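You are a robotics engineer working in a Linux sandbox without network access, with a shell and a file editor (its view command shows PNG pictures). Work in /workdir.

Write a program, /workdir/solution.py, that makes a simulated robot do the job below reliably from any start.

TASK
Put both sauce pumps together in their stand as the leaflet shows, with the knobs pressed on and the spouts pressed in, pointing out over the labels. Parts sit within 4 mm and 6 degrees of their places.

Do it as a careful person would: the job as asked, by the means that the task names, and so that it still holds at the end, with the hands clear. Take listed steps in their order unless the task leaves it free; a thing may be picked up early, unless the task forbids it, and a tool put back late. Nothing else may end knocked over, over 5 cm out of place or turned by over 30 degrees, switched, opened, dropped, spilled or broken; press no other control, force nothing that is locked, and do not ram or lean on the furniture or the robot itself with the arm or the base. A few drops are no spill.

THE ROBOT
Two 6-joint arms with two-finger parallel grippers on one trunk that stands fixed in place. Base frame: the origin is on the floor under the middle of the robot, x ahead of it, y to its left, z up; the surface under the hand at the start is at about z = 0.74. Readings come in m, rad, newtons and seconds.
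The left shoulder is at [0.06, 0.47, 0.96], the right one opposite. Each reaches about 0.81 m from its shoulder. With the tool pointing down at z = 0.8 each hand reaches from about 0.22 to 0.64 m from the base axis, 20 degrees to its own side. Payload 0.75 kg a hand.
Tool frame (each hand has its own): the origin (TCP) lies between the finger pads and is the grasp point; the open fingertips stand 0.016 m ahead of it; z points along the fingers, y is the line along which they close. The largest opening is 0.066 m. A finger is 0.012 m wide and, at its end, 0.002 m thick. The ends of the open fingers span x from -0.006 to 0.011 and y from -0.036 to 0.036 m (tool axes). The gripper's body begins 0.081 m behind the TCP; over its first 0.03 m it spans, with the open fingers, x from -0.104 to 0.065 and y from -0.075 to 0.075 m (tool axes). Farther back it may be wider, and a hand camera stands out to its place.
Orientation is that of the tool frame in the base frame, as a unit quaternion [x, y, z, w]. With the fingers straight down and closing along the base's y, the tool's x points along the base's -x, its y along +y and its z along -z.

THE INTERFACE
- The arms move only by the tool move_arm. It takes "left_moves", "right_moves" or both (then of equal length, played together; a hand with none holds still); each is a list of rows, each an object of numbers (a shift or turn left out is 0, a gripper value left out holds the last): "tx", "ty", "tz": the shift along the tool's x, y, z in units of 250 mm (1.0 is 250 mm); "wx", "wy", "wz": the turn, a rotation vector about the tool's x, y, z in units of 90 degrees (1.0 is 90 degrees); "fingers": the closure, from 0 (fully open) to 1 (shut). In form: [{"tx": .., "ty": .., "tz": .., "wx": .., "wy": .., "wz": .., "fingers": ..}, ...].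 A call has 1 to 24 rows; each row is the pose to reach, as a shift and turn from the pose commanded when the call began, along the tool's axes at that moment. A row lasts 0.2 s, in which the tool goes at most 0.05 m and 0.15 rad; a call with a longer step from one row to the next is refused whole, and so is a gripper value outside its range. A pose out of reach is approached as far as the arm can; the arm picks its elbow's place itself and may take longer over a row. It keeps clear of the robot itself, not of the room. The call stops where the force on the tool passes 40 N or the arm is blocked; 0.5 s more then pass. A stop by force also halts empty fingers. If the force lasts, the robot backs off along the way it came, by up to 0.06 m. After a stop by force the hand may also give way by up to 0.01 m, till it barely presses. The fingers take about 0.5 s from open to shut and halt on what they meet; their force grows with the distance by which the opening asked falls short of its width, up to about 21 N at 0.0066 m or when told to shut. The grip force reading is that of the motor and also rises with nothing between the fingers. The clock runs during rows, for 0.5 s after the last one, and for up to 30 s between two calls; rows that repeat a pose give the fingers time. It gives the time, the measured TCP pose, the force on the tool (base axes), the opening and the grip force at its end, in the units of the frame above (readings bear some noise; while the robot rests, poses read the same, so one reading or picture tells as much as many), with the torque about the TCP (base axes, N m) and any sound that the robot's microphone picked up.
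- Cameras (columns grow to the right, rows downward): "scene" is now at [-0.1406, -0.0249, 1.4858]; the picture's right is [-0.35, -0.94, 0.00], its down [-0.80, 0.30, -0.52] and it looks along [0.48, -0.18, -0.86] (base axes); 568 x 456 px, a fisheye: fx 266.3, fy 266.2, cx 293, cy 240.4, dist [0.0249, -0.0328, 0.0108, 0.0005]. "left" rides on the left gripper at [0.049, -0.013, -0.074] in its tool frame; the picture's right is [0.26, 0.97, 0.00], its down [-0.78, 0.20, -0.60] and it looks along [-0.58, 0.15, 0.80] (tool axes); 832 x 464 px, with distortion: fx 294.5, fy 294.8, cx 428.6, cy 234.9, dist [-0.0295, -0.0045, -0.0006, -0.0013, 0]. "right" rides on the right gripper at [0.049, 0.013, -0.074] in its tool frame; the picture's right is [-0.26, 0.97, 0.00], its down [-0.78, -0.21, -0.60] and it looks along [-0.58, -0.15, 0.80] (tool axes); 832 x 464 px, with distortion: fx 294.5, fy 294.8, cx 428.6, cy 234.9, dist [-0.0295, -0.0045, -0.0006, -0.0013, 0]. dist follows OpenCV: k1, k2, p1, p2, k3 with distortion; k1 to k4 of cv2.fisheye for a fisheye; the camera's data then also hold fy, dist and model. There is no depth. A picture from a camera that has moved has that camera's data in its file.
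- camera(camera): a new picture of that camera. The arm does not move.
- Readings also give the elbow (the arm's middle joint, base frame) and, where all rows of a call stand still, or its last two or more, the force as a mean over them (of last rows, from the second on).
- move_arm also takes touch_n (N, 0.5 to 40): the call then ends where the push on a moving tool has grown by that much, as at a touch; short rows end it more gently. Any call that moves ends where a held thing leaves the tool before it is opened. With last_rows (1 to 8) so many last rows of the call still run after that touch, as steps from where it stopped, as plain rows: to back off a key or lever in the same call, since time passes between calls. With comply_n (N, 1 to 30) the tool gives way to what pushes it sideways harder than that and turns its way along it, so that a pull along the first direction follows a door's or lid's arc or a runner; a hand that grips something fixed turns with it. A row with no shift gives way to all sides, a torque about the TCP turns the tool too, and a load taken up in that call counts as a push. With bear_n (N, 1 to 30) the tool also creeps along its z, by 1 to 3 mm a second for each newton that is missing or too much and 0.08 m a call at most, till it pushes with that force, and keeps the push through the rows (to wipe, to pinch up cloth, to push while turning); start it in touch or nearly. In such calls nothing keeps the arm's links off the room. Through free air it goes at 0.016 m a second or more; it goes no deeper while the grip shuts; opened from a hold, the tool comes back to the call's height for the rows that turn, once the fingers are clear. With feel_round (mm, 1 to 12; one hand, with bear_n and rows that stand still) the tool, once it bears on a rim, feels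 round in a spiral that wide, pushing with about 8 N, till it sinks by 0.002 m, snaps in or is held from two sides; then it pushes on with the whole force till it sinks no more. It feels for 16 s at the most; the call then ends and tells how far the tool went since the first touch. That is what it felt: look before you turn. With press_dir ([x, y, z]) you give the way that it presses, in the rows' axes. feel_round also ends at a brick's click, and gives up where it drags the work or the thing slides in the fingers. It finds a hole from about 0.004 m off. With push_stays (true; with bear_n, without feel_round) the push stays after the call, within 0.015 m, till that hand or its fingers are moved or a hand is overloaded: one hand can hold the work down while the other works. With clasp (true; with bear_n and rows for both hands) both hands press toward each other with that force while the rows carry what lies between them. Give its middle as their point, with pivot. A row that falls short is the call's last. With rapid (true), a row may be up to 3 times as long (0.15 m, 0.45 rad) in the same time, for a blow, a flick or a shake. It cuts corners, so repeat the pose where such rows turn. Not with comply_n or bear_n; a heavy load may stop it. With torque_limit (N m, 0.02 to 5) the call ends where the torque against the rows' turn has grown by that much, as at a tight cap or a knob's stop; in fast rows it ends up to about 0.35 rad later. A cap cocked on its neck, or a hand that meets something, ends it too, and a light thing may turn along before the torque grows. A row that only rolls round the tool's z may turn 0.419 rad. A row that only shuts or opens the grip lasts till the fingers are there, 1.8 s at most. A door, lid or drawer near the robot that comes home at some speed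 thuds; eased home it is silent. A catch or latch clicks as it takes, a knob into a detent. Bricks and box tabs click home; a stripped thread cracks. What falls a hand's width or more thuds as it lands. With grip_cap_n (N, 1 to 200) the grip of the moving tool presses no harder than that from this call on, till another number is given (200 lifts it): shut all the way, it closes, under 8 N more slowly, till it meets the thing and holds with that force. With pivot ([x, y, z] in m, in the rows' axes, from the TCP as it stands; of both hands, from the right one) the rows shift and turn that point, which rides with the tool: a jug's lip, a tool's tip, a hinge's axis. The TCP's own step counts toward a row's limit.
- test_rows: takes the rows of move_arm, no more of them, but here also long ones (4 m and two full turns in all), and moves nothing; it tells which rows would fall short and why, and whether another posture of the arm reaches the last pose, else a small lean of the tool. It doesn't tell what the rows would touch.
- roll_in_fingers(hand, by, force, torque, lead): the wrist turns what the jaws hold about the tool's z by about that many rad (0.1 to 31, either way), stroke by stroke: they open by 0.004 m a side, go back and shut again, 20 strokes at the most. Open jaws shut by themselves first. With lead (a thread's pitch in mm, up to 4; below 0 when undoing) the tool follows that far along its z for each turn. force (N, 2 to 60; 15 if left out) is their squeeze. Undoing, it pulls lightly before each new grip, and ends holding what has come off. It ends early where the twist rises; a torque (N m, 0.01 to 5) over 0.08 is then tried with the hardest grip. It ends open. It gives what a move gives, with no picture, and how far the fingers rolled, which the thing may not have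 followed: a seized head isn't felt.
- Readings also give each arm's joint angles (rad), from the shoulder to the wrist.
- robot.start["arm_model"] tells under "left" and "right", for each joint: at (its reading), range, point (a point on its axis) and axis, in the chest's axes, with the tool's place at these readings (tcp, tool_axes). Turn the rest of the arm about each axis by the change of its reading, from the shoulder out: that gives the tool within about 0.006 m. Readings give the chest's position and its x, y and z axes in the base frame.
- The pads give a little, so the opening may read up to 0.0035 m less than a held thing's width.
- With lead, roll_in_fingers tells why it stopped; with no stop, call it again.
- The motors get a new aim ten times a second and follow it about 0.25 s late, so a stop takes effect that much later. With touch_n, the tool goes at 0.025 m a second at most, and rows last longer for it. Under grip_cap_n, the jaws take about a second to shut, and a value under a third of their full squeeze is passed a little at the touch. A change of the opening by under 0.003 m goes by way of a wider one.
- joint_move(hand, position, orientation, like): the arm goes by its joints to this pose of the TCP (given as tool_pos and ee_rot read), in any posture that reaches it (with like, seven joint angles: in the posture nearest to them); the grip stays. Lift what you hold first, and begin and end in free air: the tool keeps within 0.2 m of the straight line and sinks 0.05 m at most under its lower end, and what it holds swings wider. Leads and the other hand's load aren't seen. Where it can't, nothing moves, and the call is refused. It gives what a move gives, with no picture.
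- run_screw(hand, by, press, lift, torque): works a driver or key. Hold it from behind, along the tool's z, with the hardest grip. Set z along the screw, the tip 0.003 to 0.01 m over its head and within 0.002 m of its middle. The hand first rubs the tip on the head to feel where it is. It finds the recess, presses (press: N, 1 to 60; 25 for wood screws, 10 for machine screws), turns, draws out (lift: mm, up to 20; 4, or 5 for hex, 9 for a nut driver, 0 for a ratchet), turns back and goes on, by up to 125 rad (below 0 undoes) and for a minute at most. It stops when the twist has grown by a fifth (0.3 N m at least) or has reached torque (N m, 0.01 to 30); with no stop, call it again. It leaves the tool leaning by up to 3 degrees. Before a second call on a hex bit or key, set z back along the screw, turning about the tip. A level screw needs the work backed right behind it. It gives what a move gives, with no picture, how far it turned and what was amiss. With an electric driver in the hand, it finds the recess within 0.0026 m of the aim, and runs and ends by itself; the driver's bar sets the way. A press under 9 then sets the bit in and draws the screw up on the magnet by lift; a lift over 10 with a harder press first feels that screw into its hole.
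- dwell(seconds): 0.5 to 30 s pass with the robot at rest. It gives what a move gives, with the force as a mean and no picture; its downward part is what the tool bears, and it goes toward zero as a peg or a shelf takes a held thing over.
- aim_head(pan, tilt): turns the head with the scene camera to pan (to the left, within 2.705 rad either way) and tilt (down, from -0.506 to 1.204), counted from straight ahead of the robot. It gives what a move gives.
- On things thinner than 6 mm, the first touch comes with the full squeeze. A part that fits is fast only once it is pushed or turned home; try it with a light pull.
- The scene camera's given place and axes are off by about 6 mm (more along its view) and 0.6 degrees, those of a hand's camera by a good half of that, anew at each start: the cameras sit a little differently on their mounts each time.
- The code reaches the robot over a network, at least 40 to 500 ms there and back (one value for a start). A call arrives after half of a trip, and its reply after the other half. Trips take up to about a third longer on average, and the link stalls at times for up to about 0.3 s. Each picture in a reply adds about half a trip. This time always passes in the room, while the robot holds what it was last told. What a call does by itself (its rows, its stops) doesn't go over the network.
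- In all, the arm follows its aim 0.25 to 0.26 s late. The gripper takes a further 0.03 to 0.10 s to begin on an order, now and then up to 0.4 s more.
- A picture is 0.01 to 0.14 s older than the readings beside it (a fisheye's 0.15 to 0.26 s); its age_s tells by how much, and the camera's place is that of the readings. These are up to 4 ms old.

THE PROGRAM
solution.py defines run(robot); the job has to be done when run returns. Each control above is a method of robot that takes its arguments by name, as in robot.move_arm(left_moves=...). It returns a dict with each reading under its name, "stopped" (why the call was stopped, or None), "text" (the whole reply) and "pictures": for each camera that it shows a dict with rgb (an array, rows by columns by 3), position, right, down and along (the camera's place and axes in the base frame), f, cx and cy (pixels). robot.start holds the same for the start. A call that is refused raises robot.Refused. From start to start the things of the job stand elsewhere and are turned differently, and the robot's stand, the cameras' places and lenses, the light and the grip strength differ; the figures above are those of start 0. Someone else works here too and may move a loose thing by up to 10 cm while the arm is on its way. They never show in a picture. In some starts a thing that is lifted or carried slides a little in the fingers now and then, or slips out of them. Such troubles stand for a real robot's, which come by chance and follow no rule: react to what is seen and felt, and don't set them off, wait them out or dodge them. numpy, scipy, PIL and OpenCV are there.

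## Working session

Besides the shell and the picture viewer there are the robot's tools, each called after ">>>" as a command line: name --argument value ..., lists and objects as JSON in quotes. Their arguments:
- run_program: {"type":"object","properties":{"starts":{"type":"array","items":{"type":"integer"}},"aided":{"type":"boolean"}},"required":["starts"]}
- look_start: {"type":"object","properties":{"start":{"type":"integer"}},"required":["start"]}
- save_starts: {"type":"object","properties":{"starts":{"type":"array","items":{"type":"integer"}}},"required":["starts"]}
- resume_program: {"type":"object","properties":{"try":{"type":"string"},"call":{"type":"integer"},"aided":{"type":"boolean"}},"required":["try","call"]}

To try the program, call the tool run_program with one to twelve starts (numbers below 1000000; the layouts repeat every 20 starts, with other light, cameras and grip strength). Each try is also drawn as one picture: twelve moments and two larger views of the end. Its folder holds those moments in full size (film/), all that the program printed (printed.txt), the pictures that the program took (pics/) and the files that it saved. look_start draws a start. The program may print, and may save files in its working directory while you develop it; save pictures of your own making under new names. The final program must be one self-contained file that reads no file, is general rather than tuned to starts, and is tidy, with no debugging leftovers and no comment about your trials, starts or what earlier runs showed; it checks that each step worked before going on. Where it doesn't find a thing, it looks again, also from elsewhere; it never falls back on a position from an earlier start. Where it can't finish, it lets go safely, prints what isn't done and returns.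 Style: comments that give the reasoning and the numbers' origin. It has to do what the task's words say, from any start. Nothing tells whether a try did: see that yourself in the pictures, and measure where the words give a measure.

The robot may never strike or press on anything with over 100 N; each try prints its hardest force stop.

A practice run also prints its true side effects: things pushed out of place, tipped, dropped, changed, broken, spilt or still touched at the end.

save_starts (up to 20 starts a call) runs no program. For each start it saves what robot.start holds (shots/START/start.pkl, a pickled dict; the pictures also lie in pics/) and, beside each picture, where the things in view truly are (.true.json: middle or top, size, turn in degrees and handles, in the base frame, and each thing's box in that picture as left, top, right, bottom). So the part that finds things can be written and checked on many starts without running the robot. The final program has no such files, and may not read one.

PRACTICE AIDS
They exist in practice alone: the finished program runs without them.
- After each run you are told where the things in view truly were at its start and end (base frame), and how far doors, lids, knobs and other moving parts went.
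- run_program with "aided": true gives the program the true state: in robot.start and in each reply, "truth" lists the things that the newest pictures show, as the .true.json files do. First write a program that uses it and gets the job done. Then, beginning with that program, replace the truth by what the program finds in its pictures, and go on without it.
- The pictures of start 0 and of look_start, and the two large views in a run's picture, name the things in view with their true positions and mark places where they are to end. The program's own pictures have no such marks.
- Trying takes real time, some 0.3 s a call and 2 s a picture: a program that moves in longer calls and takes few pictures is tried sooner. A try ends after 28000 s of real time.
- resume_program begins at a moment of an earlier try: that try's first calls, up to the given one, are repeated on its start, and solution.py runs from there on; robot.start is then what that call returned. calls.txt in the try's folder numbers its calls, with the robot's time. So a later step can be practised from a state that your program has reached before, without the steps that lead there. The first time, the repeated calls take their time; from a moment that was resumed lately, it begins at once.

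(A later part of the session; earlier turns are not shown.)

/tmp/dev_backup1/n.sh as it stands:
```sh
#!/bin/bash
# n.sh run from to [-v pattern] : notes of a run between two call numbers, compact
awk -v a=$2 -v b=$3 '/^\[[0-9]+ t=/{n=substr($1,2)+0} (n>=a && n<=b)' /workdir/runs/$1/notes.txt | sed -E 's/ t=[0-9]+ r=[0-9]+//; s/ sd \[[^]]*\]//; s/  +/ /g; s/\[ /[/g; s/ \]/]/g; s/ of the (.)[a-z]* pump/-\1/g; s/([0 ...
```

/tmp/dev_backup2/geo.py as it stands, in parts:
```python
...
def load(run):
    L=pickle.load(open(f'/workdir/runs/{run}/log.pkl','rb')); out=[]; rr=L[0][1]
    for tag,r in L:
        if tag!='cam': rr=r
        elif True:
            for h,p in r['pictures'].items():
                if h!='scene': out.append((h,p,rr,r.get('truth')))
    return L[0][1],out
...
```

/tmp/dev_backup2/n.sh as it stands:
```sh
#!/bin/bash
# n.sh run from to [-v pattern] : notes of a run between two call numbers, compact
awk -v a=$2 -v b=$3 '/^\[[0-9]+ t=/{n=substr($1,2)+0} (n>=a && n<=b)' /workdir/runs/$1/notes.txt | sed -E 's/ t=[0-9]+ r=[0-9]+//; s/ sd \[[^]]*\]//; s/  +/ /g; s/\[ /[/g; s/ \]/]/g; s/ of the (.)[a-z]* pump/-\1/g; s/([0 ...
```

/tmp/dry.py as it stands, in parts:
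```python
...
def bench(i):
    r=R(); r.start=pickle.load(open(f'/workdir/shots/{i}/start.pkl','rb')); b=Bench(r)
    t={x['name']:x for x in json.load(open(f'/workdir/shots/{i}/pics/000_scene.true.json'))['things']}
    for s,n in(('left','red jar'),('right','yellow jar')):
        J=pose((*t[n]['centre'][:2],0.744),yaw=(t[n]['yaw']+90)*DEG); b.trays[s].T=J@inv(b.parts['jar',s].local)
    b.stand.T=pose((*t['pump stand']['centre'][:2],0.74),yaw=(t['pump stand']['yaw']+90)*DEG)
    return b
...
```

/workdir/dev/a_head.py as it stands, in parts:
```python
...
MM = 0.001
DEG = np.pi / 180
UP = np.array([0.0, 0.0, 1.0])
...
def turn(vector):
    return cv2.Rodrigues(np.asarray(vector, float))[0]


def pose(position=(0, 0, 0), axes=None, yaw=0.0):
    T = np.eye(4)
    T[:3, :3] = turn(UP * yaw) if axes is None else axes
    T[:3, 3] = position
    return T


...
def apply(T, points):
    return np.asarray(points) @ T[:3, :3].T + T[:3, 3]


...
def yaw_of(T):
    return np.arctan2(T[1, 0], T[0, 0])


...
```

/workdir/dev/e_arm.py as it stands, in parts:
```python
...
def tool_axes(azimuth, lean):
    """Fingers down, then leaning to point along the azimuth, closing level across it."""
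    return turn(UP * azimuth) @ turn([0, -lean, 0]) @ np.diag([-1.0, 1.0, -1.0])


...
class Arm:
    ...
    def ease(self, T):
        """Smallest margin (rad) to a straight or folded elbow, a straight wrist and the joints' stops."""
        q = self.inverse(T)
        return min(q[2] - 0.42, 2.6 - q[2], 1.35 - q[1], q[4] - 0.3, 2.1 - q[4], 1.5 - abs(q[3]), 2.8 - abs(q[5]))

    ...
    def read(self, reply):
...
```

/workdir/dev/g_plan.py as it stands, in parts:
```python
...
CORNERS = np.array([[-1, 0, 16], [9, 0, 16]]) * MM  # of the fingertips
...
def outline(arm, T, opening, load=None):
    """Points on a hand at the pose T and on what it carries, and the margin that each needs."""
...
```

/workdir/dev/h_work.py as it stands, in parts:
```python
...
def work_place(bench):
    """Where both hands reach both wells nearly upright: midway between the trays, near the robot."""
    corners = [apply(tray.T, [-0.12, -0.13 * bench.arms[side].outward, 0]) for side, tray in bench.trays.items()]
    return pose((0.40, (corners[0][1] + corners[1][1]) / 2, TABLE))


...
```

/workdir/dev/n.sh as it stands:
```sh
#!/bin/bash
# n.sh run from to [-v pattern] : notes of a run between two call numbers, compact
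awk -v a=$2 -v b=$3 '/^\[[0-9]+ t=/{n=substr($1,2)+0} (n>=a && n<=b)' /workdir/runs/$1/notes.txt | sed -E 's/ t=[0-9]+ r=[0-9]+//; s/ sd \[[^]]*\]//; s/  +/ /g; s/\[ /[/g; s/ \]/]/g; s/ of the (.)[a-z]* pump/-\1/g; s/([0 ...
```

```bash
cd /workdir; cat dev/g_plan.py
```

```text
# ---------------------------------------------------------------------------
# Planning: grasps and ways that are within reach and clear of everything.
# ---------------------------------------------------------------------------

PAD = np.array([4, 0, 9]) * MM  # the middle of the patch near the fingertips that grips
CORNERS = np.array([[-1, 0, 16], [9, 0, 16]]) * MM  # of the fingertips
PARTING = 8 * MM  # how much wider than a part the fingers open to let it go


def grasp_pose(point, azimuth, lean):
    axes = tool_axes(azimuth, lean)
    return pose(point - axes @ PAD, axes)


def backed(T, distance):
    """A pose on the line of approach, which runs between the fingers' line and the vertical."""
    return shifted(T, unit(UP - T[:3, 2]) * distance)


def span(A, B):
    """About how far the farthest part of a hand goes between two poses."""
    return norm(twist_between(A, B) * [1, 1, 1, 0.15, 0.15, 0.15])


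def resting(part, point, attitudes, step):
    """A part's poses with its middle over a point that it rests on, in each attitude every `step` degrees."""
    poses = []
    for axes in attitudes:
        low = (part.mesh.corners @ axes[2]).min()
        for yaw in np.arange(0, 360, step) * DEG:
            turned = turn(UP * yaw) @ axes
            poses.append(pose([*(point - turned @ part.mesh.middle)[:2], point[2] - low], turned))
    return poses


def outline(arm, T, opening, load=None):
    """Points on a hand at the pose T and on what it carries, and the margin that each needs."""
    # The coarse parts of the hand get a margin for their points' spacing and their rough shapes.
    pieces = [(apply(T, arm.tool.mesh.cloud), 9 * MM)]
    for tip, stub, sign in zip(arm.tips, arm.stubs, (1, -1)):
        finger = T @ pose((0, sign * opening / 2, 0))
        pieces += [(apply(finger, tip.mesh.cloud), 0), (apply(finger, stub.mesh.cloud), 3 * MM)]
    if load is not None:
        pieces.append((apply(T @ inv(arm.tool.T) @ load.T, load.mesh.cloud[::len(load.mesh.cloud) // 700 + 1]), 1 * MM))
    return np.concatenate([p for p, _ in pieces]), np.concatenate([np.full(len(p), m) for p, m in pieces])


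class Room:
    """All that one hand has to keep clear of, as points.

    The other hand counts where it is, or else at the poses given for it."""

    def __init__(self, bench, arm, other_poses=None):
        self.arm, other = arm, bench.other(arm)
        points = [apply(t.T, t.mesh.cloud) for t in bench.fixtures() if not t.rides_on(arm.tool)]
        points += [outline(other, T, other.gap)[0] for T in ([other.tool.T] if other_poses is None else other_poses)]
        self.tree = cKDTree(np.concatenate(points), balanced_tree=False, compact_nodes=False)
        # The leaflet, 0.43 m wide, stands in the middle, just behind the trays.
        x, y, _ = np.transpose([tray.at for tray in bench.trays.values()])
        self.back, self.middle = x.max() + 0.19, y.mean()

    def clearance(self, T, opening, load=None, most=0.016):
        """Least distance from the hand at T, and from what it carries, up to `most`."""
        points, margins = outline(self.arm, T, opening, load)
        gaps = np.minimum(self.tree.query(points, distance_upper_bound=most + 9 * MM)[0], points[:, 2] - TABLE)
        gaps = np.minimum(gaps, np.where(np.abs(points[:, 1] - self.middle) < 0.25, self.back - points[:, 0], 1))
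        return min((gaps - margins).min(), most)

    def route(self, goal, margin):
        """The lowest way to the goal, up, across and down, that keeps a margin but for its ends."""
        arm, start = self.arm, self.arm.tool.T
        ends = [(T[:3, 3], self.clearance(T, arm.gap, arm.held) - 1.5 * MM) for T in (start, goal)]
        if ends[1][1] < 0:
            return None

        def clear(T):
            need = min(margin, *[gap + 0.1 * norm(T[:3, 3] - at) for at, gap in ends])
            return arm.ease(T) > -0.15 and self.clearance(T, arm.gap, arm.held) > need

        def raised(T, height, outward):
            return arm.within_reach(shifted(T, [0, outward * arm.outward, height - T[2, 3]]))

        top = max(start[2, 3], goal[2, 3])
        heights = np.arange(top, max(top, 1.0) + 0.08, 0.025)
        # To get round the other hand, the way may bend toward the arm's own side.
        for vias in [[]] + [[raised(T, height, outward) for T in (start, goal)]
                            for outward in (0, 0.05) for height in heights]:
            poses = [arm.between(A, B, share) for A, B in zip([start, *vias], [*vias, goal])
                     for share in np.linspace(0, 1, int(span(A, B) / 0.012) + 2)]
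            if all(map(clear, poses[2::4] + poses[::4] + poses[1::2])):  # a few all along the way first
                return [*vias, goal]
        return None


def best_of(options, enough):
    """The cheapest of (cost, clearance, choice) options; room short of `enough` adds to the cost.

    `clearance` is a function, called only for options that can still win."""
    least, best = np.inf, None
    for cost, clearance, choice in sorted(options, key=lambda option: option[0]):
        if cost >= least:
            break
        room = clearance()
        total = cost + 1.5 * max(0, 1 - room / enough) ** 2
        if room > 2 * MM and total < least:
            least, best = total, choice
    return least, best


def strain(arm, poses):
    """Cost of nearing the arm's limits at any of the poses; infinite beyond them."""
    ease = min(map(arm.ease, poses))
    return np.inf if ease < 0 else max(0, 0.3 - ease)


def holds(part):
    """The tool's poses in a part's frame with the fingers closing level on it, from above."""
    grip = UP * part.facts.grip
    # A jar is taken by its flat sides, all else from any side.
    azimuths = np.arange(-180, 180, 180 if part.kind == "jar" else 15) * DEG
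    if part.upright():
        return [grasp_pose(grip, azimuth, lean) for azimuth in azimuths for lean in np.arange(0, 51, 5) * DEG]
    picks = [part.T @ grasp_pose(grip, azimuth, lean) for azimuth in azimuths for lean in np.arange(-180, 180, 7.5) * DEG]
    picks = [T for T in picks if abs(T[2, 1]) < np.sin(8 * DEG) and tilt_of(T) > 120 * DEG]
    # On a part that lies, the corners of the fingertips stay 1.5 mm above what it lies on.
    floor = apply(part.T, part.mesh.corners)[:, 2].min() + 1.5 * MM
    return [inv(part.T) @ shifted(T, UP * max(0, floor - apply(T, CORNERS)[:, 2].min())) for T in picks]


def remembered(function):
    """Many plans lead to the same pose of the tool, which is then worked out only once."""
    known = {}

    def recall(T, value):
        key = (T.round(5) + 0.0).tobytes(), value
        if key not in known:
            known[key] = function(T, value)
        return known[key]
    return recall


def awkwardness(arm, T, rise):
    """Cost of coming down to a pose. Upright and unrolled, the hand's camera has the best view."""
    lean = np.pi - tilt_of(T)
    if lean > 70 * DEG:  # the forearm would come down among the parts
        return np.inf
    return 2 * strain(arm, [T, shifted(T, UP * rise)]) + 0.5 * lean + 0.15 * abs(arm.inverse(T)[5])


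def plan_move(bench, part, goals, rise):
    """The arm, its tool's pose in the part's frame, and the best of the (cost, pose) goals; or None.

    The part has to come down to its goal from `rise` above it."""
    holder, options = bench.holder(part), []
    opening = min(OPEN, part.facts.width + PARTING)
    # The fingertips may come close to the table beside a part that lies.
    spared = UP * 3.5 * MM * (not part.upright())
    for arm in [holder] if holder else bench.arms.values():
        room = Room(bench, arm, other_poses=[])
        gap = remembered(lambda T, wide, room=room: min(room.clearance(shifted(T, UP * h), wide) for h in (0, 0.02)))
        cost = remembered(lambda T, height, arm=arm: awkwardness(arm, T, height))
        for hold in [inv(part.T) @ arm.tool.T] if holder else holds(part):
            first = 0 if holder else cost(part.T @ hold, 0.05)
            picks = [] if holder else [(shifted(part.T @ hold, spared), min(OPEN, opening + 6 * MM))]
            for extra, goal in goals if first < np.inf else []:
                ends = picks + [(goal @ hold, opening)]
                options.append((first + extra + cost(goal @ hold, rise),
                                lambda ends=ends, gap=gap: min(gap(*end) for end in ends), (arm, hold, goal)))
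    return best_of(options, 5 * MM)[1]


def plan_fitting(bench, part):
    """Plan the way to where a part is let go in its seat; it may be turned as far as it looks alike."""
    facts = part.facts
    spins = np.arange(0, 360, 360 / (facts.turns or 24)) * DEG
    goals = [(0, part.base.T @ part.seat @ pose(UP * facts.drop, yaw=spin)) for spin in spins]
    return plan_move(bench, part, goals, part.gates[0].rise() + 0.03 - facts.drop)


def spare_poses(bench, part, attitudes):
    """Poses just above the middle of the free strip of table, which lies 0.28 m in front of the trays' middles."""
    left, right = (tray.at for tray in bench.trays.values())
    return [T for y in np.linspace(left[1], right[1], 5)
            for T in resting(part, np.array([max(left[0], right[0]) - 0.28, y, TABLE + 3.5 * MM]), attitudes, 15)]


def plan_standing(bench, part):
    """Plan to stand a part upright on the free strip."""
    if part.facts.stands:
        return plan_move(bench, part, [(0, T) for T in spare_poses(bench, part, [np.eye(3)])], 0.04)
    return None


def plan_laying(bench, part):
    """Plan to lay a part on the free strip in such a way that a hand can then bring it upright."""
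    goals = [(tilt_of(T), T) for T in spare_poses(bench, part, part.facts.lies)]
    twin = copy.copy(part)
    twin.parent, part.lost = None, True
    plans = []
    while len(plans) < 60 and (plan := plan_move(bench, part, goals, 0.04)):
        plans.append(plan)
        twin.local = plan[2]
        if plan_fitting(bench, twin) or plan_standing(bench, twin):
            break
        goals = [goal for goal in goals if goal[1] is not plan[2]]
    part.lost = False
    return plans[-1] if plans else None


def plan_pull(bench):
    """The arm and the tool's pose in the stand's frame for a pinch of the wall between the wells.

    The fingers may close up to 30 degrees askew; they then turn the stand square to themselves."""
    options = []
    for arm in bench.idle():
        room = Room(bench, arm, other_poses=[])
        for x, skew, lean in grid((0.02, 0.02), (30 * DEG, 9.99 * DEG), (30 * DEG, 4.99 * DEG)) + [0, 0, 30 * DEG]:
            hold = grasp_pose(np.array([x, 0, 38 * MM]), skew, lean)
            T = bench.stand.T @ hold
            options.append((lean + 3 * abs(skew) + 5 * abs(x) + 2 * strain(arm, [T, shifted(T, UP * 0.04)]),
                            lambda T=T, room=room: room.clearance(T, OPEN), (arm, hold)))
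    choice = best_of(options, 7 * MM)[1]
    if choice is None:
        raise Trouble("no hand can take hold of the stand")
    return choice


def plan_watch(bench, arm, point, slope, distance, other_poses=None):
    """The cost and the pose of a hand whose camera sees a point from a slope, clear of the other hand."""
    room, options = Room(bench, arm, other_poses), []
    toward = np.arctan2(*(point - arm.shoulder)[1::-1])
    for aside, lean, farther in grid((180 * DEG, 11.99 * DEG), (5 * DEG, 4.99 * DEG), (0.06, 0.0149)):
        # The point lies best between the fingers, 22 degrees off their line.
        axes = tool_axes(toward + aside, 68 * DEG - slope + lean)
        camera = point + turn(UP * (toward + aside)) @ [-np.cos(slope), 0, np.sin(slope)] * (distance + farther)
        T = pose(camera - axes @ arm.camera.local[:3, 3], axes)
        options.append((5 * farther + 0.2 * abs(aside) + span(arm.tool.T, T) + strain(arm, [T]),
                        lambda T=T: room.clearance(T, OPEN, most=0.04) - 0.015, T))
    return best_of(options, 0.025)
```

```bash
cd /workdir; cat /tmp/pp.py; cat /tmp/dry2.py | head -60; cat /tmp/ed.py; dev/n.sh 013_start9 560 580 'hand |truth|all ' | cut -c1-200 | head -30
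```

```text
src=open('/tmp/dry2.py').read().split("if __name__=='__main__'")[0]; exec(src)
B=b=bench(19)
for part in b.parts.values(): part.parent=part.base; part.local=part.seat; part.done=True
tip=CORNERS.mean(0); L,Rr=b.arms.values()
def touch(arm,az,lean,roll,y,z,S):
    axes=tool_axes(-az*DEG*arm.outward,lean*DEG)@turn(UP*roll*DEG*arm.outward); return S@pose(np.array([-65,y*arm.outward,z])*MM-axes@tip,axes)
S0=pose((0.39,-0.045,0.74)); b.stand.T=S0
pump=cKDTree(np.concatenate([apply(t.T,t.mesh.cloud) for t in b.parts.values()]))
res=[]
for y,z in ((88,36),):
  for az in range(-30,91,15):
    for lean in range(10,41,5):
      for roll in range(-90,91,30):
        e=min(a.ease(touch(a,az,lean,roll,y,z,S)) for S in (S0,pose((0.5,-0.05,0.74)),pose((0.59,-0.06,0.74),yaw=.1),pose((0.59,-0.06,0.74),yaw=-.1)) for a in (L,Rr))
        if e<0: continue
        T=touch(L,az,lean,roll,y,z,S0); To=touch(Rr,az,lean,roll,y,z,S0); o=outline(L,T,0)[0]
        hh=cKDTree(outline(Rr,To,0)[0]).query(o)[0].min(); hp=pump.query(o)[0].min()
        p=apply(inv(S0),o); p=p[(p[:,2]<0.05)&(p[:,1]<0.1)]; k=p[:,0].argmax()
        res.append((hp,f'y{y} az{az} lean{lean} roll{roll}: ease {e:.2f} hands {hh*1000:.0f} pump {hp*1000:.0f} contact {p[k]*1000}'))
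for r in sorted(res)[::-1][:16]: print(r[1])
exec(open('/tmp/dry.py').read().split("if __name__")[0]); exec(open('/workdir/dev/h_work.py').read())
import os; V=int(os.environ.get('V',0)); W=[0]
def note(*a):
    if a[0] in ('making room','plan','pushed','turn over') or V>1: print(*a)
def save(b): pass
def truth_now(b): pass
def tw(v): return np.r_[np.asarray(v[:3]) / MM, np.asarray(v[3:]) / DEG]
def setT(arm,T):
    Tm=arm.forward(arm.inverse(T))[0]
    r=arm.reply|{arm.side+'_tool_pos':Tm[:3,3],arm.side+'_ee_rot':Rotation.from_matrix(Tm[:3,:3]).as_quat(),arm.side+'_mean force':np.zeros(3)}
    for a in B.arms.values(): a.read(r)
def follow(self,path,free):
    setT(self,self.forward(path[-1])[0]); self.fingers(self.opening,True)
def fingers(self,o,keep=False):
    self.opening=o; g=o if o>0 else (self.gap if keep else W[0]); r=self.reply|{self.side+'_finger_gap':g}
    for a in B.arms.values(): a.read(r)
def strive(self,goal,lead):
    setT(self,goal); M.append((self.ease(goal),Room(B,self).clearance(shifted(goal,[-.01,0,0]),0)))
M=[]
Arm.aim=lambda s,a,**k:None; Arm.follow=follow; Arm.fingers=fingers; Bench.look=lambda *a:[]; Arm.strive=strive
def press(self): self.arm.snapped=True
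Fitting.press=press
oroute=Room.route
def route(self,goal,m):
    t0=time.time(); r=oroute(self,goal,m)
    if r is None: print('   NO ROUTE',self.arm.side,m); return
    if V: print('   route',self.arm.side,[p[:3,3].round(2).tolist() for p in [self.arm.tool.T]+r],'end clr %.0f'%(1000*self.clearance(goal,self.arm.gap,self.arm.held)),'ease %.2f'%self.arm.ease(goal),al(goal),'%.1fs'%(time.time()-t0))
    return r
Room.route=route
if __name__=='__main__':
  for i in map(int,sys.argv[2:]):
    B=b=bench(i); home=b.stand.T; b.stand.T=work_place(b); print(i,home[:2,3],round(yaw_of(home)/DEG),b.stand.at); t0=time.time()
    for a in b.arms.values(): setT(a,pose((0.36,0.25*a.outward-0.05,0.99),tool_axes(0,0)))
    for part in b.parts.values():
        if sys.argv[1]=='all': W[0]=part.facts.width; print(part.name,end=' '); assemble(b,part)
        else: part.parent=part.base; part.local=part.seat; part.done=True
    W[0]=0; M.clear(); watch_both(b,b.stand.at+UP*.1)
    try: push_stand(b,home)
    except Trouble as e: print(e)
    print(len(M),np.min(M,0)*[1,1000]); check_pumps(b); stand_down(b)
    print('%.0fs'%(time.time()-t0))
def sub(f, a, b, n=1):
    f='/workdir/dev/'+f
    s=open(f).read(); assert s.count(a)>=1, (f,a); open(f,'w').write(s.replace(a,b) if n==0 else s.replace(a,b,n))
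def between(f, a, b, new):
    f='/workdir/dev/'+f
    s=open(f).read(); i=s.index(a); j=len(s) if b is None else s.index(b,i); open(f,'w').write(s[:i]+new+s[j:])
[562] needed stand [0.7 308.8]
[565] push right [174.6 10.8 0. -0. 0. 12.6] [-15.5, -2.5, 1.1] [-65.9 12.0 -19.1 -0.1 6.5 -9.2]
[566] push right [170.0 6.1 0. -0. 0. 10.1] [-16.0, -3.2, 1.6] [-75.3 9.1 -16.5 -7.9 10.0 -4.0]
[567] push left [161.2 9.7 0. -0. 0. 8.4] [-10.5, 2.8, 2.0] [62.1 16.7 -9.3 13.8 3.7 1.3]
[568] push left [156.8 13.3 0. -0. 0. 9.4] [-12.7, 2.6, 2.4] [74.9 16.7 -12.2 10.0 9.5 5.2]
[569] push right [139.5 10.5 0. -0. 0. 6.3] [-11.9, -3.2, 2.4] [-43.4 12.2 -12.8 -16.0 8.9 9.8]
[570] push left [133.0 14.2 0. -0. 0. 7.2] [-14.7, 2.2, 3.1] [85.6 10.9 -0.7 20.1 0.1 -9.8]
[571] push right [121.7 9.9 0. -0. 0. 7.9] [-11.7, -2.2, 1.8] [-53.1 8.8 -9.4 -19.4 -5.7 7.2]
[572] push left [114.4 12.4 0. -0. 0. 8.8] [-12.8, 0.9, 1.3] [91.6 13.6 -8.0 17.6 -0.9 -1.1]
[573] !!! stopped in row 2 (right hand): the force on the tool passed its limit at 40 N (the readings are from after the stop); the commanded pose is now the measured one
[577] TROUBLE 0 stopped in row 2 (right hand): the force on the tool passed its limit at 40 N (the readings are from after the stop); the commanded pose is now the measured one
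 File "solution.py", line 1575, in push_stand
 arm.strive(goal, leads[k])
 ~~~~~~~~~~^^^^^^^^^^^^^^^^
 File "solution.py", line 827, in strive
 self.aim([self.joints_for(goal, self.rest) + np.r_[np.clip(lead[0], -0.1, 0.1), lead[1:]]] * 2)
 ~~~~~~~~^^^^^^^^^^^^^^^^^^^^^^^^^^^^^^^^^^^^^^^^^^^^^^^^^^^^^^^^^^^^^^^^^^^^^^^^^^^^^^^^^^^^^^^
 File "solution.py", line 777, in aim
 raise Trouble(self.reply["stopped"])
<run_path>.Trouble: stopped in row 2 (right hand): the force on the tool passed its limit at 40 N (the readings are from after the stop); the commanded pose is now the measured one

[579] push [114.4 12.4 0. -0. 0. 8.8]
```

```bash
cd /workdir; cat > /tmp/l1.py <<'E'
import pickle,sys,numpy as np
np.set_printoptions(precision=3,suppress=True,linewidth=200)
L=pickle.load(open(f'/workdir/runs/{sys.argv[1]}/log.pkl','rb'))
for c,name,k,r in L:
    if int(sys.argv[2])<=c<=int(sys.argv[3]) and name=='move_arm':
        print(c,list(k)[0][:5],*[f"{s[0]} {np.array(r[s+'_tool_pos'])} F{np.array(r[s+'_ft_force']).round(0)}" for s in ('left','right')], r['stopped'] and 'STOP', r.get('heard'))
E
python /tmp/l1.py 013_start9 563 577; cat /tmp/dry.py | head -40; python - <<'E'
import pickle
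s=pickle.load(open('/workdir/shots/0/start.pkl','rb'))
print(s['arm_model']['left']['range'])
E
```

```text
563 right l [0.332 0.037 0.784] F[-2.  2.  2.] r [ 0.289 -0.136  0.785] F[ 1.  1. -1.] None None
564 right l [0.332 0.037 0.784] F[-3.  2.  0.] r [ 0.315 -0.137  0.787] F[-2. -3.  1.] None None
565 right l [0.333 0.037 0.784] F[-3.  1.  1.] r [ 0.316 -0.132  0.785] F[-16.  -2.   1.] None None
566 right l [0.334 0.038 0.784] F[-0.  1.  1.] r [ 0.325 -0.128  0.786] F[-16.  -3.   2.] None None
567 left_ l [0.34  0.034 0.786] F[-10.   3.   2.] r [ 0.337 -0.136  0.787] F[-10.  -4.   2.] None None
568 left_ l [0.346 0.031 0.784] F[-13.   3.   2.] r [ 0.339 -0.137  0.787] F[-9. -2.  1.] None None
569 right l [0.358 0.037 0.785] F[-10.   2.   1.] r [ 0.362 -0.145  0.789] F[-12.  -3.   2.] None None
570 left_ l [0.365 0.035 0.784] F[-15.   2.   3.] r [ 0.367 -0.147  0.789] F[-8. -3.  2.] None None
571 right l [0.377 0.042 0.785] F[-10.   2.   2.] r [ 0.377 -0.145  0.787] F[-12.  -2.   2.] None None
572 left_ l [0.386 0.044 0.784] F[-13.   1.   1.] r [ 0.383 -0.149  0.788] F[-10.  -3.   1.] None None
573 right l [0.394 0.051 0.783] F[-2.  2.  0.] r [ 0.389 -0.145  0.785] F[ 0.  1. -0.] STOP None
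574 left_ l [0.349 0.021 0.782] F[-0.  0. -1.] r [ 0.389 -0.145  0.785] F[0. 1. 0.] None None
575 left_ l [0.283 0.001 0.784] F[ 0. -5. -2.] r [ 0.389 -0.145  0.785] F[ 0.  2. -1.] None None
576 right l [0.283 0.001 0.784] F[ 1. -4. -3.] r [ 0.389 -0.144  0.787] F[-0.  1. -3.] None None
577 right l [0.283 0.001 0.784] F[ 1. -3. -2.] r [ 0.361 -0.142  0.797] F[ 2.  2. -2.] None None
import pickle,time,json,glob,sys
for f in sorted(glob.glob('/workdir/dev/[a-g]_*.py')): exec(open(f).read())
np.set_printoptions(precision=2, suppress=True, linewidth=220)
class R: pass
def bench(i):
    r=R(); r.start=pickle.load(open(f'/workdir/shots/{i}/start.pkl','rb')); b=Bench(r)
    t={x['name']:x for x in json.load(open(f'/workdir/shots/{i}/pics/000_scene.true.json'))['things']}
    for s,n in(('left','red jar'),('right','yellow jar')):
        J=pose((*t[n]['centre'][:2],0.744),yaw=(t[n]['yaw']+90)*DEG); b.trays[s].T=J@inv(b.parts['jar',s].local)
    b.stand.T=pose((*t['pump stand']['centre'][:2],0.74),yaw=(t['pump stand']['yaw']+90)*DEG)
    return b
def al(T): return 'az %4.0f lean %2.0f'%(np.arctan2(-T[0,1],T[1,1])/DEG,np.arccos(-T[2,2])/DEG)
if __name__=='__main__':
  for i in range(20):
    t0=time.time(); b=bench(i); t1=time.time(); c=plan_pull(b)
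    print(i,b.stand.at,round(yaw_of(b.stand.T)/DEG),c and (c[0].side,al(c[1]),c[1][:3,3]*1000),'%.1f %.1f'%(t1-t0,time.time()-t1))
  for i in (0,5):
    b=bench(i); b.stand.T=pose((0.40,-0.04,0.74))
    for k,part in b.parts.items():
        t0=time.time()
        try:
            arm,hold,seat=plan_grasp(b,part)
            P=part.T@hold; L=shifted(part.base.T@seat@hold,UP*(part.facts.release-part.facts.seat[2])); room=Room(b,arm)
            print(part.name.ljust(28),arm.side,al(P),'%.2f %.1f'%(arm.ease(P),1000*room.clearance(P,min(OPEN,part.facts.width+0.014))),'->',al(L),'%.2f %.1f'%(arm.ease(L),1000*room.clearance(L,min(OPEN,part.facts.width+0.008))),'%.1fs'%(time.time()-t0))
        except Trouble as e: print(e); seat=part.seat
        part.parent=part.base; part.local=seat
[[-3.05433, 3.05433], [-1.81514, 1.22173], [0.0, 0.0], [0.03491, 3.10669], [-3.05433, 3.05433], [-1.8326, 2.19911], [-3.05433, 3.05433]]
```

```bash
cd /workdir; export OMP_NUM_THREADS=1; cat > /tmp/pp2.py <<'E'
src=open('/tmp/dry2.py').read().split("if __name__=='__main__'")[0]; exec(src)
B=b=bench(19)
for part in b.parts.values(): part.parent=part.base; part.local=part.seat; part.done=True
L,Rr=b.arms.values()
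GAP=0.04
def touch(arm,az,lean,roll,S,z=30):
    axes=tool_axes(-az*DEG*arm.outward,lean*DEG)@turn(UP*roll*DEG*arm.outward)
    inner,outer=(apply(pose(axes=axes),CORNERS[0]+[0,s*arm.outward*GAP/2,0]) for s in (-1,1))
    at=np.array([-62*MM-inner[0],100*MM*arm.outward-outer[1],z*MM-(inner[2]+outer[2])/2])
    return S@pose(at,axes),(outer-inner)*1000
S0=pose((0.39,-0.045,0.74)); b.stand.T=S0
pump=cKDTree(np.concatenate([apply(t.T,t.mesh.cloud) for t in b.parts.values()]))
res=[]
for az in range(10,46,5):
    for lean in range(15,61,5):
      for roll in (-15,0,15):
        es=[min(a.ease(touch(a,az,lean,roll,S)[0]) for a in (L,Rr)) for S in (S0,pose((0.45,-0.05,0.74)),pose((0.5,-0.05,0.74),yaw=.2),pose((0.5,-0.05,0.74),yaw=-.2),pose((0.58,-0.06,0.74),yaw=.2),pose((0.58,-0.06,0.74),yaw=-.2))]
        if min(es)<-0.1: continue
        T,d=touch(L,az,lean,roll,S0); To=touch(Rr,az,lean,roll,S0)[0]; o=outline(L,T,GAP)[0]
        hh=cKDTree(outline(Rr,To,GAP)[0]).query(o)[0].min(); hp=pump.query(o[o[:,2]>0.82])[0].min()
        res.append((hp,f'az{az} lean{lean} roll{roll}: ease {np.array(es)} hands {hh*1000:.0f} pump {hp*1000:.0f} d {d}'))
for r in sorted(res)[::-1][:30]: print(r[1])
for i in range(20):
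    b=bench(i); w=work_place(b); print(i,(b.stand.at-w[:3,3])[:2]*1000,round(yaw_of(b.stand.T)/DEG),w[1,3].round(3), 'gap',(apply(b.trays['left'].T,[0,-.13,0])[1]-apply(b.trays['right'].T,[0,.13,0])[1]).round(3),'tray x',[t.at[0].round(3) for t in b.trays.values()])
E
python /tmp/pp2.py
```

```text
az10 lean35 roll-15: ease [ 0.23  0.17 -0.04  0.15 -0.04  0.24] hands 24 pump 12 d [-1.64 39.52 -5.94]
az30 lean30 roll-15: ease [-0.04 -0.08 -0.1   0.08  0.06  0.11] hands 56 pump 8 d [11.55 37.94 -5.18]
az30 lean30 roll0: ease [-0.05 -0.08 -0.09  0.07  0.07  0.11] hands 57 pump 8 d [20.   34.64  0.  ]
az25 lean30 roll-15: ease [ 0.02 -0.02 -0.1   0.1   0.04  0.16] hands 49 pump 7 d [ 8.2  38.81 -5.18]
az20 lean30 roll-15: ease [ 0.08  0.04 -0.08  0.14  0.04  0.22] hands 43 pump 7 d [ 4.79 39.37 -5.18]
az10 lean35 roll0: ease [ 0.23  0.17 -0.04  0.15 -0.03  0.23] hands 23 pump 7 d [ 6.95 39.39  0.  ]
az15 lean30 roll-15: ease [ 0.14  0.1  -0.04  0.18  0.05  0.22] hands 35 pump 6 d [ 1.34 39.64 -5.18]
az25 lean30 roll0: ease [ 0.01 -0.02 -0.09  0.11  0.05  0.16] hands 46 pump 6 d [16.9  36.25  0.  ]
az10 lean30 roll-15: ease [0.2  0.16 0.01 0.23 0.08 0.21] hands 21 pump 6 d [-2.12 39.61 -5.18]
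az40 lean25 roll0: ease [-0.08 -0.04  0.09  0.07  0.19  0.15] hands 43 pump 6 d [25.71 30.64  0.  ]
az35 lean25 roll0: ease [-0.05 -0.02  0.07  0.11  0.17  0.16] hands 47 pump 5 d [22.94 32.77  0.  ]
az10 lean35 roll15: ease [ 0.22  0.16 -0.05  0.15 -0.03  0.23] hands 21 pump 5 d [15.06 36.58  5.94]
az40 lean25 roll-15: ease [-0.08 -0.04  0.09  0.08  0.19  0.16] hands 61 pump 4 d [17.65 35.63 -4.38]
az20 lean30 roll0: ease [ 0.08  0.04 -0.07  0.14  0.05  0.22] hands 36 pump 4 d [13.68 37.59  0.  ]
az35 lean25 roll-15: ease [-0.04 -0.02  0.06  0.11  0.17  0.17] hands 53 pump 4 d [14.48 37.03 -4.38]
az30 lean25 roll0: ease [-0.    0.01  0.06  0.15  0.16  0.17] hands 48 pump 3 d [20.   34.64  0.  ]
az30 lean30 roll15: ease [-0.05 -0.09 -0.08  0.07  0.08  0.11] hands 27 pump 3 d [27.08 28.98  5.18]
az15 lean30 roll0: ease [ 0.14  0.1  -0.03  0.18  0.06  0.21] hands 28 pump 3 d [10.35 38.64  0.  ]
az10 lean30 roll0: ease [0.2  0.16 0.01 0.23 0.08 0.2 ] hands 20 pump 2 d [ 6.95 39.39  0.  ]
az25 lean25 roll0: ease [0.05 0.05 0.05 0.2  0.14 0.17] hands 39 pump 2 d [16.9  36.25  0.  ]
az25 lean30 roll15: ease [ 0.01 -0.03 -0.09  0.11  0.06  0.16] hands 27 pump 2 d [24.45 31.23  5.18]
az30 lean25 roll-15: ease [0.   0.01 0.05 0.16 0.16 0.18] hands 47 pump 2 d [11.19 38.15 -4.38]
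az20 lean25 roll0: ease [0.1  0.1  0.06 0.25 0.11 0.17] hands 30 pump 2 d [13.68 37.59  0.  ]
az35 lean20 roll-15: ease [0.06 0.11 0.2  0.23 0.11 0.1 ] hands 42 pump 2 d [14.19 37.23 -3.54]
az40 lean25 roll15: ease [-0.09 -0.04  0.1   0.07  0.19  0.15] hands 16 pump 2 d [32.02 23.57  4.38]
az20 lean20 roll-15: ease [0.16 0.18 0.2  0.32 0.06 0.11] hands 30 pump 1 d [ 4.07 39.63 -3.54]
az25 lean20 roll-15: ease [0.12 0.16 0.19 0.29 0.08 0.11] hands 33 pump 1 d [ 7.51 39.13 -3.54]
az10 lean30 roll15: ease [0.19 0.16 0.01 0.24 0.09 0.19] hands 19 pump 1 d [15.54 36.49  5.18]
az20 lean25 roll-15: ease [0.1  0.1  0.06 0.25 0.12 0.18] hands 37 pump 1 d [ 4.4  39.52 -4.38]
az30 lean25 roll15: ease [-0.01  0.01  0.06  0.15  0.16  0.16] hands 14 pump 1 d [27.44 28.77  4.38]
0 [125. -11.] -16 -0.05 gap 0.29 tray x [np.float64(0.575), np.float64(0.575)]
1 [146.     5.03] 5 -0.057 gap 0.301 tray x [np.float64(0.564), np.float64(0.564)]
2 [157.     6.78] 11 -0.056 gap 0.289 tray x [np.float64(0.575), np.float64(0.526)]
3 [129.    5.5] 15 -0.062 gap 0.275 tray x [np.float64(0.568), np.float64(0.56)]
4 [171.    -0.01] -29 -0.053 gap 0.3 tray x [np.float64(0.575), np.float64(0.527)]
5 [192.    -2.04] 12 -0.039 gap 0.278 tray x [np.float64(0.575), np.float64(0.536)]
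6 [172.   -11.16] -8 -0.048 gap 0.305 tray x [np.float64(0.568), np.float64(0.567)]
7 [200.    -2.08] -1 -0.036 gap 0.301 tray x [np.float64(0.571), np.float64(0.559)]
8 [106.    11.99] -3 -0.042 gap 0.278 tray x [np.float64(0.575), np.float64(0.538)]
9 [172.   16.5] 13 -0.062 gap 0.307 tray x [np.float64(0.575), np.float64(0.557)]
10 [97.   -1.23] -5 -0.035 gap 0.278 tray x [np.float64(0.565), np.float64(0.554)]
11 [115. -21.] 13 -0.044 gap 0.302 tray x [np.float64(0.566), np.float64(0.575)]
12 [114.  -2.] -17 -0.058 gap 0.306 tray x [np.float64(0.575), np.float64(0.541)]
13 [206.    -0.18] -3 -0.063 gap 0.295 tray x [np.float64(0.566), np.float64(0.531)]
14 [121.    -1.22] -24 -0.046 gap 0.288 tray x [np.float64(0.575), np.float64(0.551)]
15 [183.   -10.36] -14 -0.054 gap 0.293 tray x [np.float64(0.575), np.float64(0.569)]
16 [138.   -16.82] 13 -0.045 gap 0.296 tray x [np.float64(0.571), np.float64(0.553)]
17 [119.   0.] 21 -0.05 gap 0.29 tray x [np.float64(0.575), np.float64(0.575)]
18 [197.   -2.5] -22 -0.046 gap 0.281 tray x [np.float64(0.575), np.float64(0.548)]
19 [207.     0.99] 16 -0.046 gap 0.286 tray x [np.float64(0.575), np.float64(0.558)]
```

```bash
cd /workdir; export OMP_NUM_THREADS=1; sed -i 's/^GAP=0.04/GAP=0.066/; s/range(10,46,5)/range(55,86,5)/; s/for roll in (-15,0,15)/for roll in (-10,0,10)/; s/^for i in range(20)/for i in []/; s/min(es)<-0.1/min(es)<-0.15/' /tmp/pp2.py; python /tmp/pp2.py
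```

```text
az80 lean40 roll10: ease [-0.13  0.14  0.03  0.05  0.19 -0.04] hands 145 pump 34 d [65.53  2.64  7.37]
az80 lean40 roll0: ease [-0.14  0.14  0.03  0.06  0.19 -0.05] hands 134 pump 30 d [65.   11.46  0.  ]
az80 lean40 roll-10: ease [-0.14  0.14  0.03  0.06  0.19 -0.05] hands 128 pump 28 d [62.49 19.93 -7.37]
az80 lean35 roll10: ease [ 0.06  0.17  0.08  0.09  0.2  -0.08] hands 118 pump 25 d [65.64  2.04  6.57]
az75 lean35 roll10: ease [-0.01  0.1   0.02  0.02  0.23 -0.01] hands 105 pump 23 d [65.21  7.75  6.57]
az70 lean35 roll10: ease [-0.11  0.03 -0.03 -0.05  0.18  0.04] hands 93 pump 22 d [64.29 13.41  6.57]
az80 lean35 roll0: ease [ 0.06  0.17  0.08  0.09  0.2  -0.1 ] hands 105 pump 20 d [65.   11.46  0.  ]
az75 lean35 roll0: ease [-0.01  0.1   0.02  0.02  0.23 -0.01] hands 96 pump 20 d [63.75 17.08  0.  ]
az70 lean35 roll0: ease [-0.11  0.03 -0.02 -0.05  0.19  0.04] hands 88 pump 20 d [62.02 22.57  0.  ]
az80 lean35 roll-10: ease [ 0.05  0.17  0.09  0.09  0.2  -0.1 ] hands 99 pump 18 d [62.38 20.53 -6.57]
az75 lean35 roll-10: ease [-0.02  0.1   0.03  0.02  0.23 -0.01] hands 94 pump 18 d [60.35 25.89 -6.57]
az70 lean35 roll-10: ease [-0.12  0.03 -0.02 -0.05  0.19  0.04] hands 90 pump 18 d [57.87 31.05 -6.57]
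az75 lean30 roll10: ease [ 0.03  0.14  0.13  0.06  0.22 -0.09] hands 79 pump 14 d [65.35  7.24  5.73]
az70 lean30 roll10: ease [-0.03  0.08  0.1   0.01  0.22 -0.01] hands 68 pump 13 d [64.47 12.9   5.73]
az65 lean30 roll10: ease [-0.09  0.02  0.08 -0.04  0.23  0.04] hands 57 pump 12 d [63.1  18.47  5.73]
az75 lean30 roll0: ease [ 0.03  0.14  0.14  0.07  0.2  -0.11] hands 69 pump 11 d [63.75 17.08  0.  ]
az70 lean30 roll0: ease [-0.03  0.08  0.11  0.01  0.21 -0.01] hands 62 pump 11 d [62.02 22.57  0.  ]
az65 lean30 roll0: ease [-0.09  0.01  0.09 -0.04  0.21  0.04] hands 55 pump 10 d [59.82 27.89  0.  ]
az70 lean30 roll-10: ease [-0.04  0.07  0.11  0.01  0.2  -0.01] hands 63 pump 9 d [57.68 31.56 -5.73]
az65 lean30 roll-10: ease [-0.1   0.01  0.09 -0.04  0.21  0.04] hands 61 pump 9 d [54.71 36.46 -5.73]
az75 lean30 roll-10: ease [ 0.03  0.13  0.14  0.06  0.19 -0.11] hands 66 pump 9 d [60.21 26.41 -5.73]
az65 lean25 roll10: ease [-0.02  0.09  0.23  0.08  0.18 -0.08] hands 34 pump 4 d [63.3  18.06  4.84]
az60 lean25 roll10: ease [-0.06  0.05  0.23  0.06  0.18 -0.  ] hands 25 pump 3 d [61.48 23.5   4.84]
az55 lean25 roll10: ease [-0.09  0.02  0.24  0.05  0.17  0.03] hands 18 pump 3 d [59.2  28.77  4.84]
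az60 lean25 roll0: ease [-0.06  0.05  0.24  0.06  0.16 -0.  ] hands 26 pump 3 d [57.16 33.    0.  ]
az55 lean25 roll0: ease [-0.09  0.02  0.24  0.06  0.16  0.03] hands 23 pump 3 d [54.06 37.86  0.  ]
az65 lean25 roll0: ease [-0.02  0.09  0.24  0.08  0.16 -0.08] hands 31 pump 3 d [59.82 27.89  0.  ]
az55 lean25 roll-10: ease [-0.09  0.01  0.23  0.06  0.15  0.04] hands 36 pump 2 d [47.28 45.79 -4.84]
az60 lean25 roll-10: ease [-0.06  0.05  0.24  0.07  0.16  0.01] hands 35 pump 2 d [51.1  41.49 -4.84]
az65 lean25 roll-10: ease [-0.03  0.09  0.24  0.09  0.16 -0.07] hands 35 pump 1 d [54.52 36.88 -4.84]
```

```bash
cd /workdir; cat dev/d_vis.py | sed -n 1,140p; cat /tmp/bore.py; sed -n 1,60p dev/looks.py
```

```text
# ---------------------------------------------------------------------------
# Vision: the edges that the shapes would show are matched to those of the
# pictures, and the poses of cameras and things are fitted to the matches.
# ---------------------------------------------------------------------------

class Thing:
    """Something with a pose T; with a parent, `local` is its pose in the parent's frame."""

    def __init__(self, name, mesh=None, local=None, parent=None):
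        self.name, self.mesh, self.parent, self.lost = name, mesh, parent, False
        self.local = np.eye(4) if local is None else local

    @property
    def T(self):
        return self.local if self.parent is None else self.parent.T @ self.local

    @T.setter
    def T(self, T):
        self.local = T if self.parent is None else inv(self.parent.T) @ T

    @property
    def at(self):
        return self.T[:3, 3]

    @property
    def root(self):
        return self if self.parent is None else self.parent.root

    def rest_on(self, parent):
        T = self.T
        self.parent = parent
        self.T = T

    def rides_on(self, other):
        return self is other or (self.parent is not None and self.parent.rides_on(other))


class View:
    """A picture, with the thing that stands for its camera."""

    def __init__(self, picture, camera):
        self.camera, self.hand = camera, []
        self.focus = np.array([picture["f"], picture.get("fy", picture["f"])])
        self.centre = np.array([picture["cx"], picture["cy"]])
        self.dist = np.array(picture["dist"], float)
        self.fisheye = picture["model"] == "fisheye"
        self.rgb = picture["rgb"]
        self.size = np.array(self.rgb.shape[1::-1])
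        image = cv2.GaussianBlur(self.rgb.astype(np.float32), (0, 0), 0.7)
        # Most of the room is grey, so the median colour tells the camera's cast.
        cast = np.median(image[::4, ::4] / (image[::4, ::4].mean(2, keepdims=True) + 1), axis=(0, 1))
        image /= np.clip(cast / cast.mean(), 0.9, 1.1)
        self.image = image
        r, g, b = image.transpose(2, 0, 1)
        level = image.max(2) + 15
        # How blue, red, yellow and black each pixel is: about 1 on such things and 0 on grey.
        tints = [(b - r) / level / 0.5, (r - np.maximum(g, b)) / level / 0.55 - 2 * np.maximum(g - b, 0) / level,
                 (np.minimum(g, r) - b) / level / 0.5, 2 - 2 * level / np.percentile(level[::4, ::4], 70)]
        self.tints = np.clip(np.dstack(tints), 0, 1)

    def pixels(self, p):
        """Pixels of points given in the camera's frame."""
        xy = p[..., :2] / np.maximum(p[..., 2:], 1e-4)
        r2 = (xy ** 2).sum(-1, keepdims=True)
        k = self.dist
        if self.fisheye:
            r = np.sqrt(r2) + 1e-9
            t = np.arctan(r)
            xy = xy * t * (1 + t ** 2 * (k[0] + t ** 2 * (k[1] + t ** 2 * (k[2] + t ** 2 * k[3])))) / r
        else:
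            r2 = np.minimum(r2, 4.0)  # the polynomial folds back far outside the picture
            mixed = 2 * (xy * k[[3, 2]]).sum(-1, keepdims=True)
            xy = xy * (1 + r2 * (k[0] + r2 * (k[1] + r2 * k[4])) + mixed) + r2 * k[[3, 2]]
        return xy * self.focus + self.centre

    def project(self, points):
        return self.pixels(apply(inv(self.camera.T), points))

    def inside(self, uv, margin=3):
        return ((uv > margin) & (uv < self.size - 1 - margin)).all(-1)


def sample(image, uv):
    uv = uv.astype(np.float32)
    return cv2.remap(image, uv[..., 0], uv[..., 1], cv2.INTER_LINEAR, borderMode=cv2.BORDER_REPLICATE)


def cast(view, things, rays):
    """Distance, colour, normal and thing number of what unit rays from the camera meet first."""
    depth, colour = np.full(len(rays), 9.0), np.full(len(rays), GREY)
    normal, owner = np.zeros((len(rays), 3)), np.full(len(rays), -1)
    for number, thing in enumerate(things):
        mesh, T = thing.mesh, inv(thing.T) @ view.camera.T
        eye, d = T[:3, 3], rays @ T[:3, :3].T
        to_middle = mesh.middle - eye
        along = np.maximum(d @ to_middle, 0)
        near = np.flatnonzero(to_middle @ to_middle - along ** 2 < mesh.radius ** 2)
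        offset = ((mesh.quads[:, 0] - eye) * mesh.normals).sum(1)
        front = np.flatnonzero(offset < -1e-9)
        if not len(near) or not len(front):
            continue
        q = mesh.quads[front] - eye
        fences = np.cross(q, np.roll(q, -1, axis=1)).astype(np.float32)
        within = np.ones((len(near), len(front)), bool)
        for k in range(4):
            within &= d[near].astype(np.float32) @ fences[:, k].T <= 1e-11
        ray, face = np.nonzero(within)
        ray, face = near[ray], front[face]
        reach = offset[face] / np.minimum((d[ray] * mesh.normals[face]).sum(1), -1e-9)
        order = np.argsort(-reach)
        order = order[reach[order] < depth[ray[order]]]
        ray, face = ray[order], face[order]
        depth[ray], colour[ray], owner[ray] = reach[order], mesh.colours[face], number
        normal[ray] = mesh.normals[face] @ T[:3, :3]
    return depth, colour, normal, owner


class Edges:
    """Points on the edges that a thing would show in a view, and the colours on either side."""

    def __init__(self, view, thing, things, spacing=3.0, most=500):
        self.view, self.thing = view, thing
        mesh, T = thing.mesh, inv(view.camera.T) @ thing.T
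        facing = (mesh.sides * (inv(T)[:3, 3] - mesh.ends[:, :1])).sum(2) > 0
        outline = facing[:, 0] != facing[:, 1]
        shown = np.flatnonzero(outline | (mesh.crease & facing.all(1)))
        ends = apply(T, mesh.ends[shown])
        length = np.linalg.norm(unit(ends[:, 0]) - unit(ends[:, 1]), axis=1) * view.focus[0]
        total = np.cumsum(length)
        marks = np.arange(0.0, total[-1], max(spacing, total[-1] / most / 2))
        k = np.searchsorted(total, marks)
        share = (1 - (total[k] - marks) / length[k])[:, None]
        p = ends[k, 0] * (1 - share) + ends[k, 1] * share
        keep = (p[:, 2] > 0.4 * np.linalg.norm(p, axis=1)) & view.inside(view.pixels(p))
        p, k, share = p[keep], k[keep], share[keep]
        ray = unit(p)
        across = unit(np.cross(ray, ends[k, 1] - ends[k, 0])) / view.focus[0]
        offsets = (0, -0.4, 0.4, -2.0, 2.0)
        hits = cast(view, things, unit(np.concatenate([ray + o * across for o in offsets])))
exec(open('/workdir/dev/looks.py').read())
import re,subprocess
ims=[]
for s in (0,1,2,5,6,7,8):
    run=f'012_start{s}'
    txt=subprocess.run(f"dev/n.sh {run} 0 9999 | awk '/=====/{{k=$3}} /needed/{{c=$1}} /saved/&&k~/ball|spring/{{print k,c}}'",shell=True,capture_output=True,text=True).stdout
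    for k,col,c in re.findall(r'(\w+)-(.) \[(\d+)',txt):
        L=Look(run,int(c)); col=' red' if col=='r' else ' yellow'; ball,spring,bar=L['ball'+col],L['spring'+col],L['barrel'+col]
        t=L[k+col]; f=find_edges(L.views,[t],L.things,3,spacing=1.5)
        r=[np.array(support(f))]
        if k=='ball':
            spring.parent=bar; spring.local=pose((0,0,.022))
            f,_=fit(L.views,[spring],L.things,{spring:spread(1,1,.01,90)}); r.append(np.array(support(f))); spring.local=pose((0,0,1))
        print(s,k,*r,end=' | ')
        if s in (1,5,6,8): ims.append(L.crop(0,bar,size=300,at=(0,0,60),rad=22,dots=col==' red'))
    print()
montage(ims,4,'/workdir/m1.png')
import pickle, time, sys, json, glob, os
for f in sorted(glob.glob('/workdir/dev/[a-z]_*.py')) + ['/workdir/dev/dbg.py']: exec(open(f).read())
np.set_printoptions(precision=2, suppress=True, linewidth=200)
def note(*a): pass
def tw(v): return np.r_[np.asarray(v[:3]) / MM, np.asarray(v[3:]) / DEG]
_M = {}
def mesh_for(name, k=0):
    key = (name, k)
    if key not in _M:
        if name.endswith('tray'): m = tray_mesh(1 if name.startswith('left') else -1)
        elif name == 'stand': m = stand_mesh()
        elif ' of the ' in name: m = KINDS[name.split()[0]].mesh(RED if 'red' in name else YELLOW)
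        elif name.endswith('hand'): m = body_mesh()
        elif name == 'finger': m = finger_meshes(1 if k % 2 == 0 else -1)[k % 4 // 2]
        else: m = None
        _M[key] = m
    return _M[key]
class Look:
    def __init__(s, run, call, prior=False):
        s.tag = f'{run}:{call}'
        rec, vs = pickle.load(open(f'/workdir/runs/{run}/look{call:04d}.pkl', 'rb'))
        s.all = []; k = 0
        for name, parent, local, before in rec:
            s.all.append(Thing(name, mesh_for(name, k % 4 if name == 'finger' else 0), before if prior and before is not None else local)); k += name == 'finger'
        for t, r in zip(s.all, rec): t.parent = None if r[1] is None else s.all[r[1]]; t.loose = r[3] is not None
        s.things = [t for t in s.all if t.mesh is not None]
        s.fixtures = [t for t in s.things if t.name != 'finger' and not t.name.endswith('hand')]
        s.views = [View(p, s.all[i]) for i, p in vs]
        s.hands = [v.camera.parent for v in s.views]
    def __getitem__(s, key):
        w = key.split()
        return [t for t in s.all if all(x in t.name.split() for x in w)][0]
    def near(s, p, r=0.1): return [t for t in s.fixtures if norm(apply(t.T, t.mesh.middle) - p) < r + t.mesh.radius]
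    def crop(s, i, thing, size=450, found=None, pad=1.15, dots=True, at=None, rad=None):
        v = s.views[i]; c = apply(thing.T, thing.mesh.middle if at is None else np.array(at) * MM); uv = v.project(c)
        h = pad * (thing.mesh.radius if rad is None else rad * MM) * v.focus[0] / apply(inv(v.camera.T), c)[2]
        k = size / (2 * h); M = np.array([[-k, 0, size / 2 + k * uv[0]], [0, -k, size / 2 + k * uv[1]]])
        im = cv2.warpAffine(np.ascontiguousarray(v.rgb[..., ::-1]), M, (size, size), flags=cv2.INTER_CUBIC)
        im = (255 * (im / 255.) ** 0.8).astype(np.uint8)
        if dots:
            for e in found or find_edges([v], s.near(c), s.things, 3, spacing=max(1.2, 7 / k)):
                if e.view is not v: continue
                gaps = e.offsets - e.moved()[:, None]
                ok = (np.minimum(e.scores / 0.35, 1) * np.exp(-0.5 * (gaps / 0.9) ** 4)).max(1) > 0.5
                for p, o in zip(v.project(apply(e.thing.T, e.points)) @ M[:, :2].T + M[:, 2], ok):
                    cv2.circle(im, tuple(map(int, np.round(p))), 1, (0, 255, 0) if o else (255, 0, 255), -1)
        cv2.putText(im, s.tag[-12:] + ' ' + v.camera.name[0], (3, 14), 0, 0.45, (0, 255, 255), 1)
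        return im
def bundle(items, maker, P, names, reach, blurs, psd=1.5):
    """items: (look, things with the shared mesh, targets, free). maker(P, thing) -> Mesh"""
    cache = {}
    def mk(Q, t):
        key = (tuple(Q.values()), 'red' in t.name)
        if key not in cache: cache[key] = maker(type('g', (), Q), RED if 'red' in t.name else YELLOW)
        return cache[key]
    found, ents = [], {}
    for look, own, targets, free in items:
        for t in own: t.mesh = mk(P, t)
        for e in find_edges(look.views, targets, look.things, reach):
            e.p0 = e.points.copy(); e.dP = np.zeros((len(names), len(e.points), 3)); e.free = free
```

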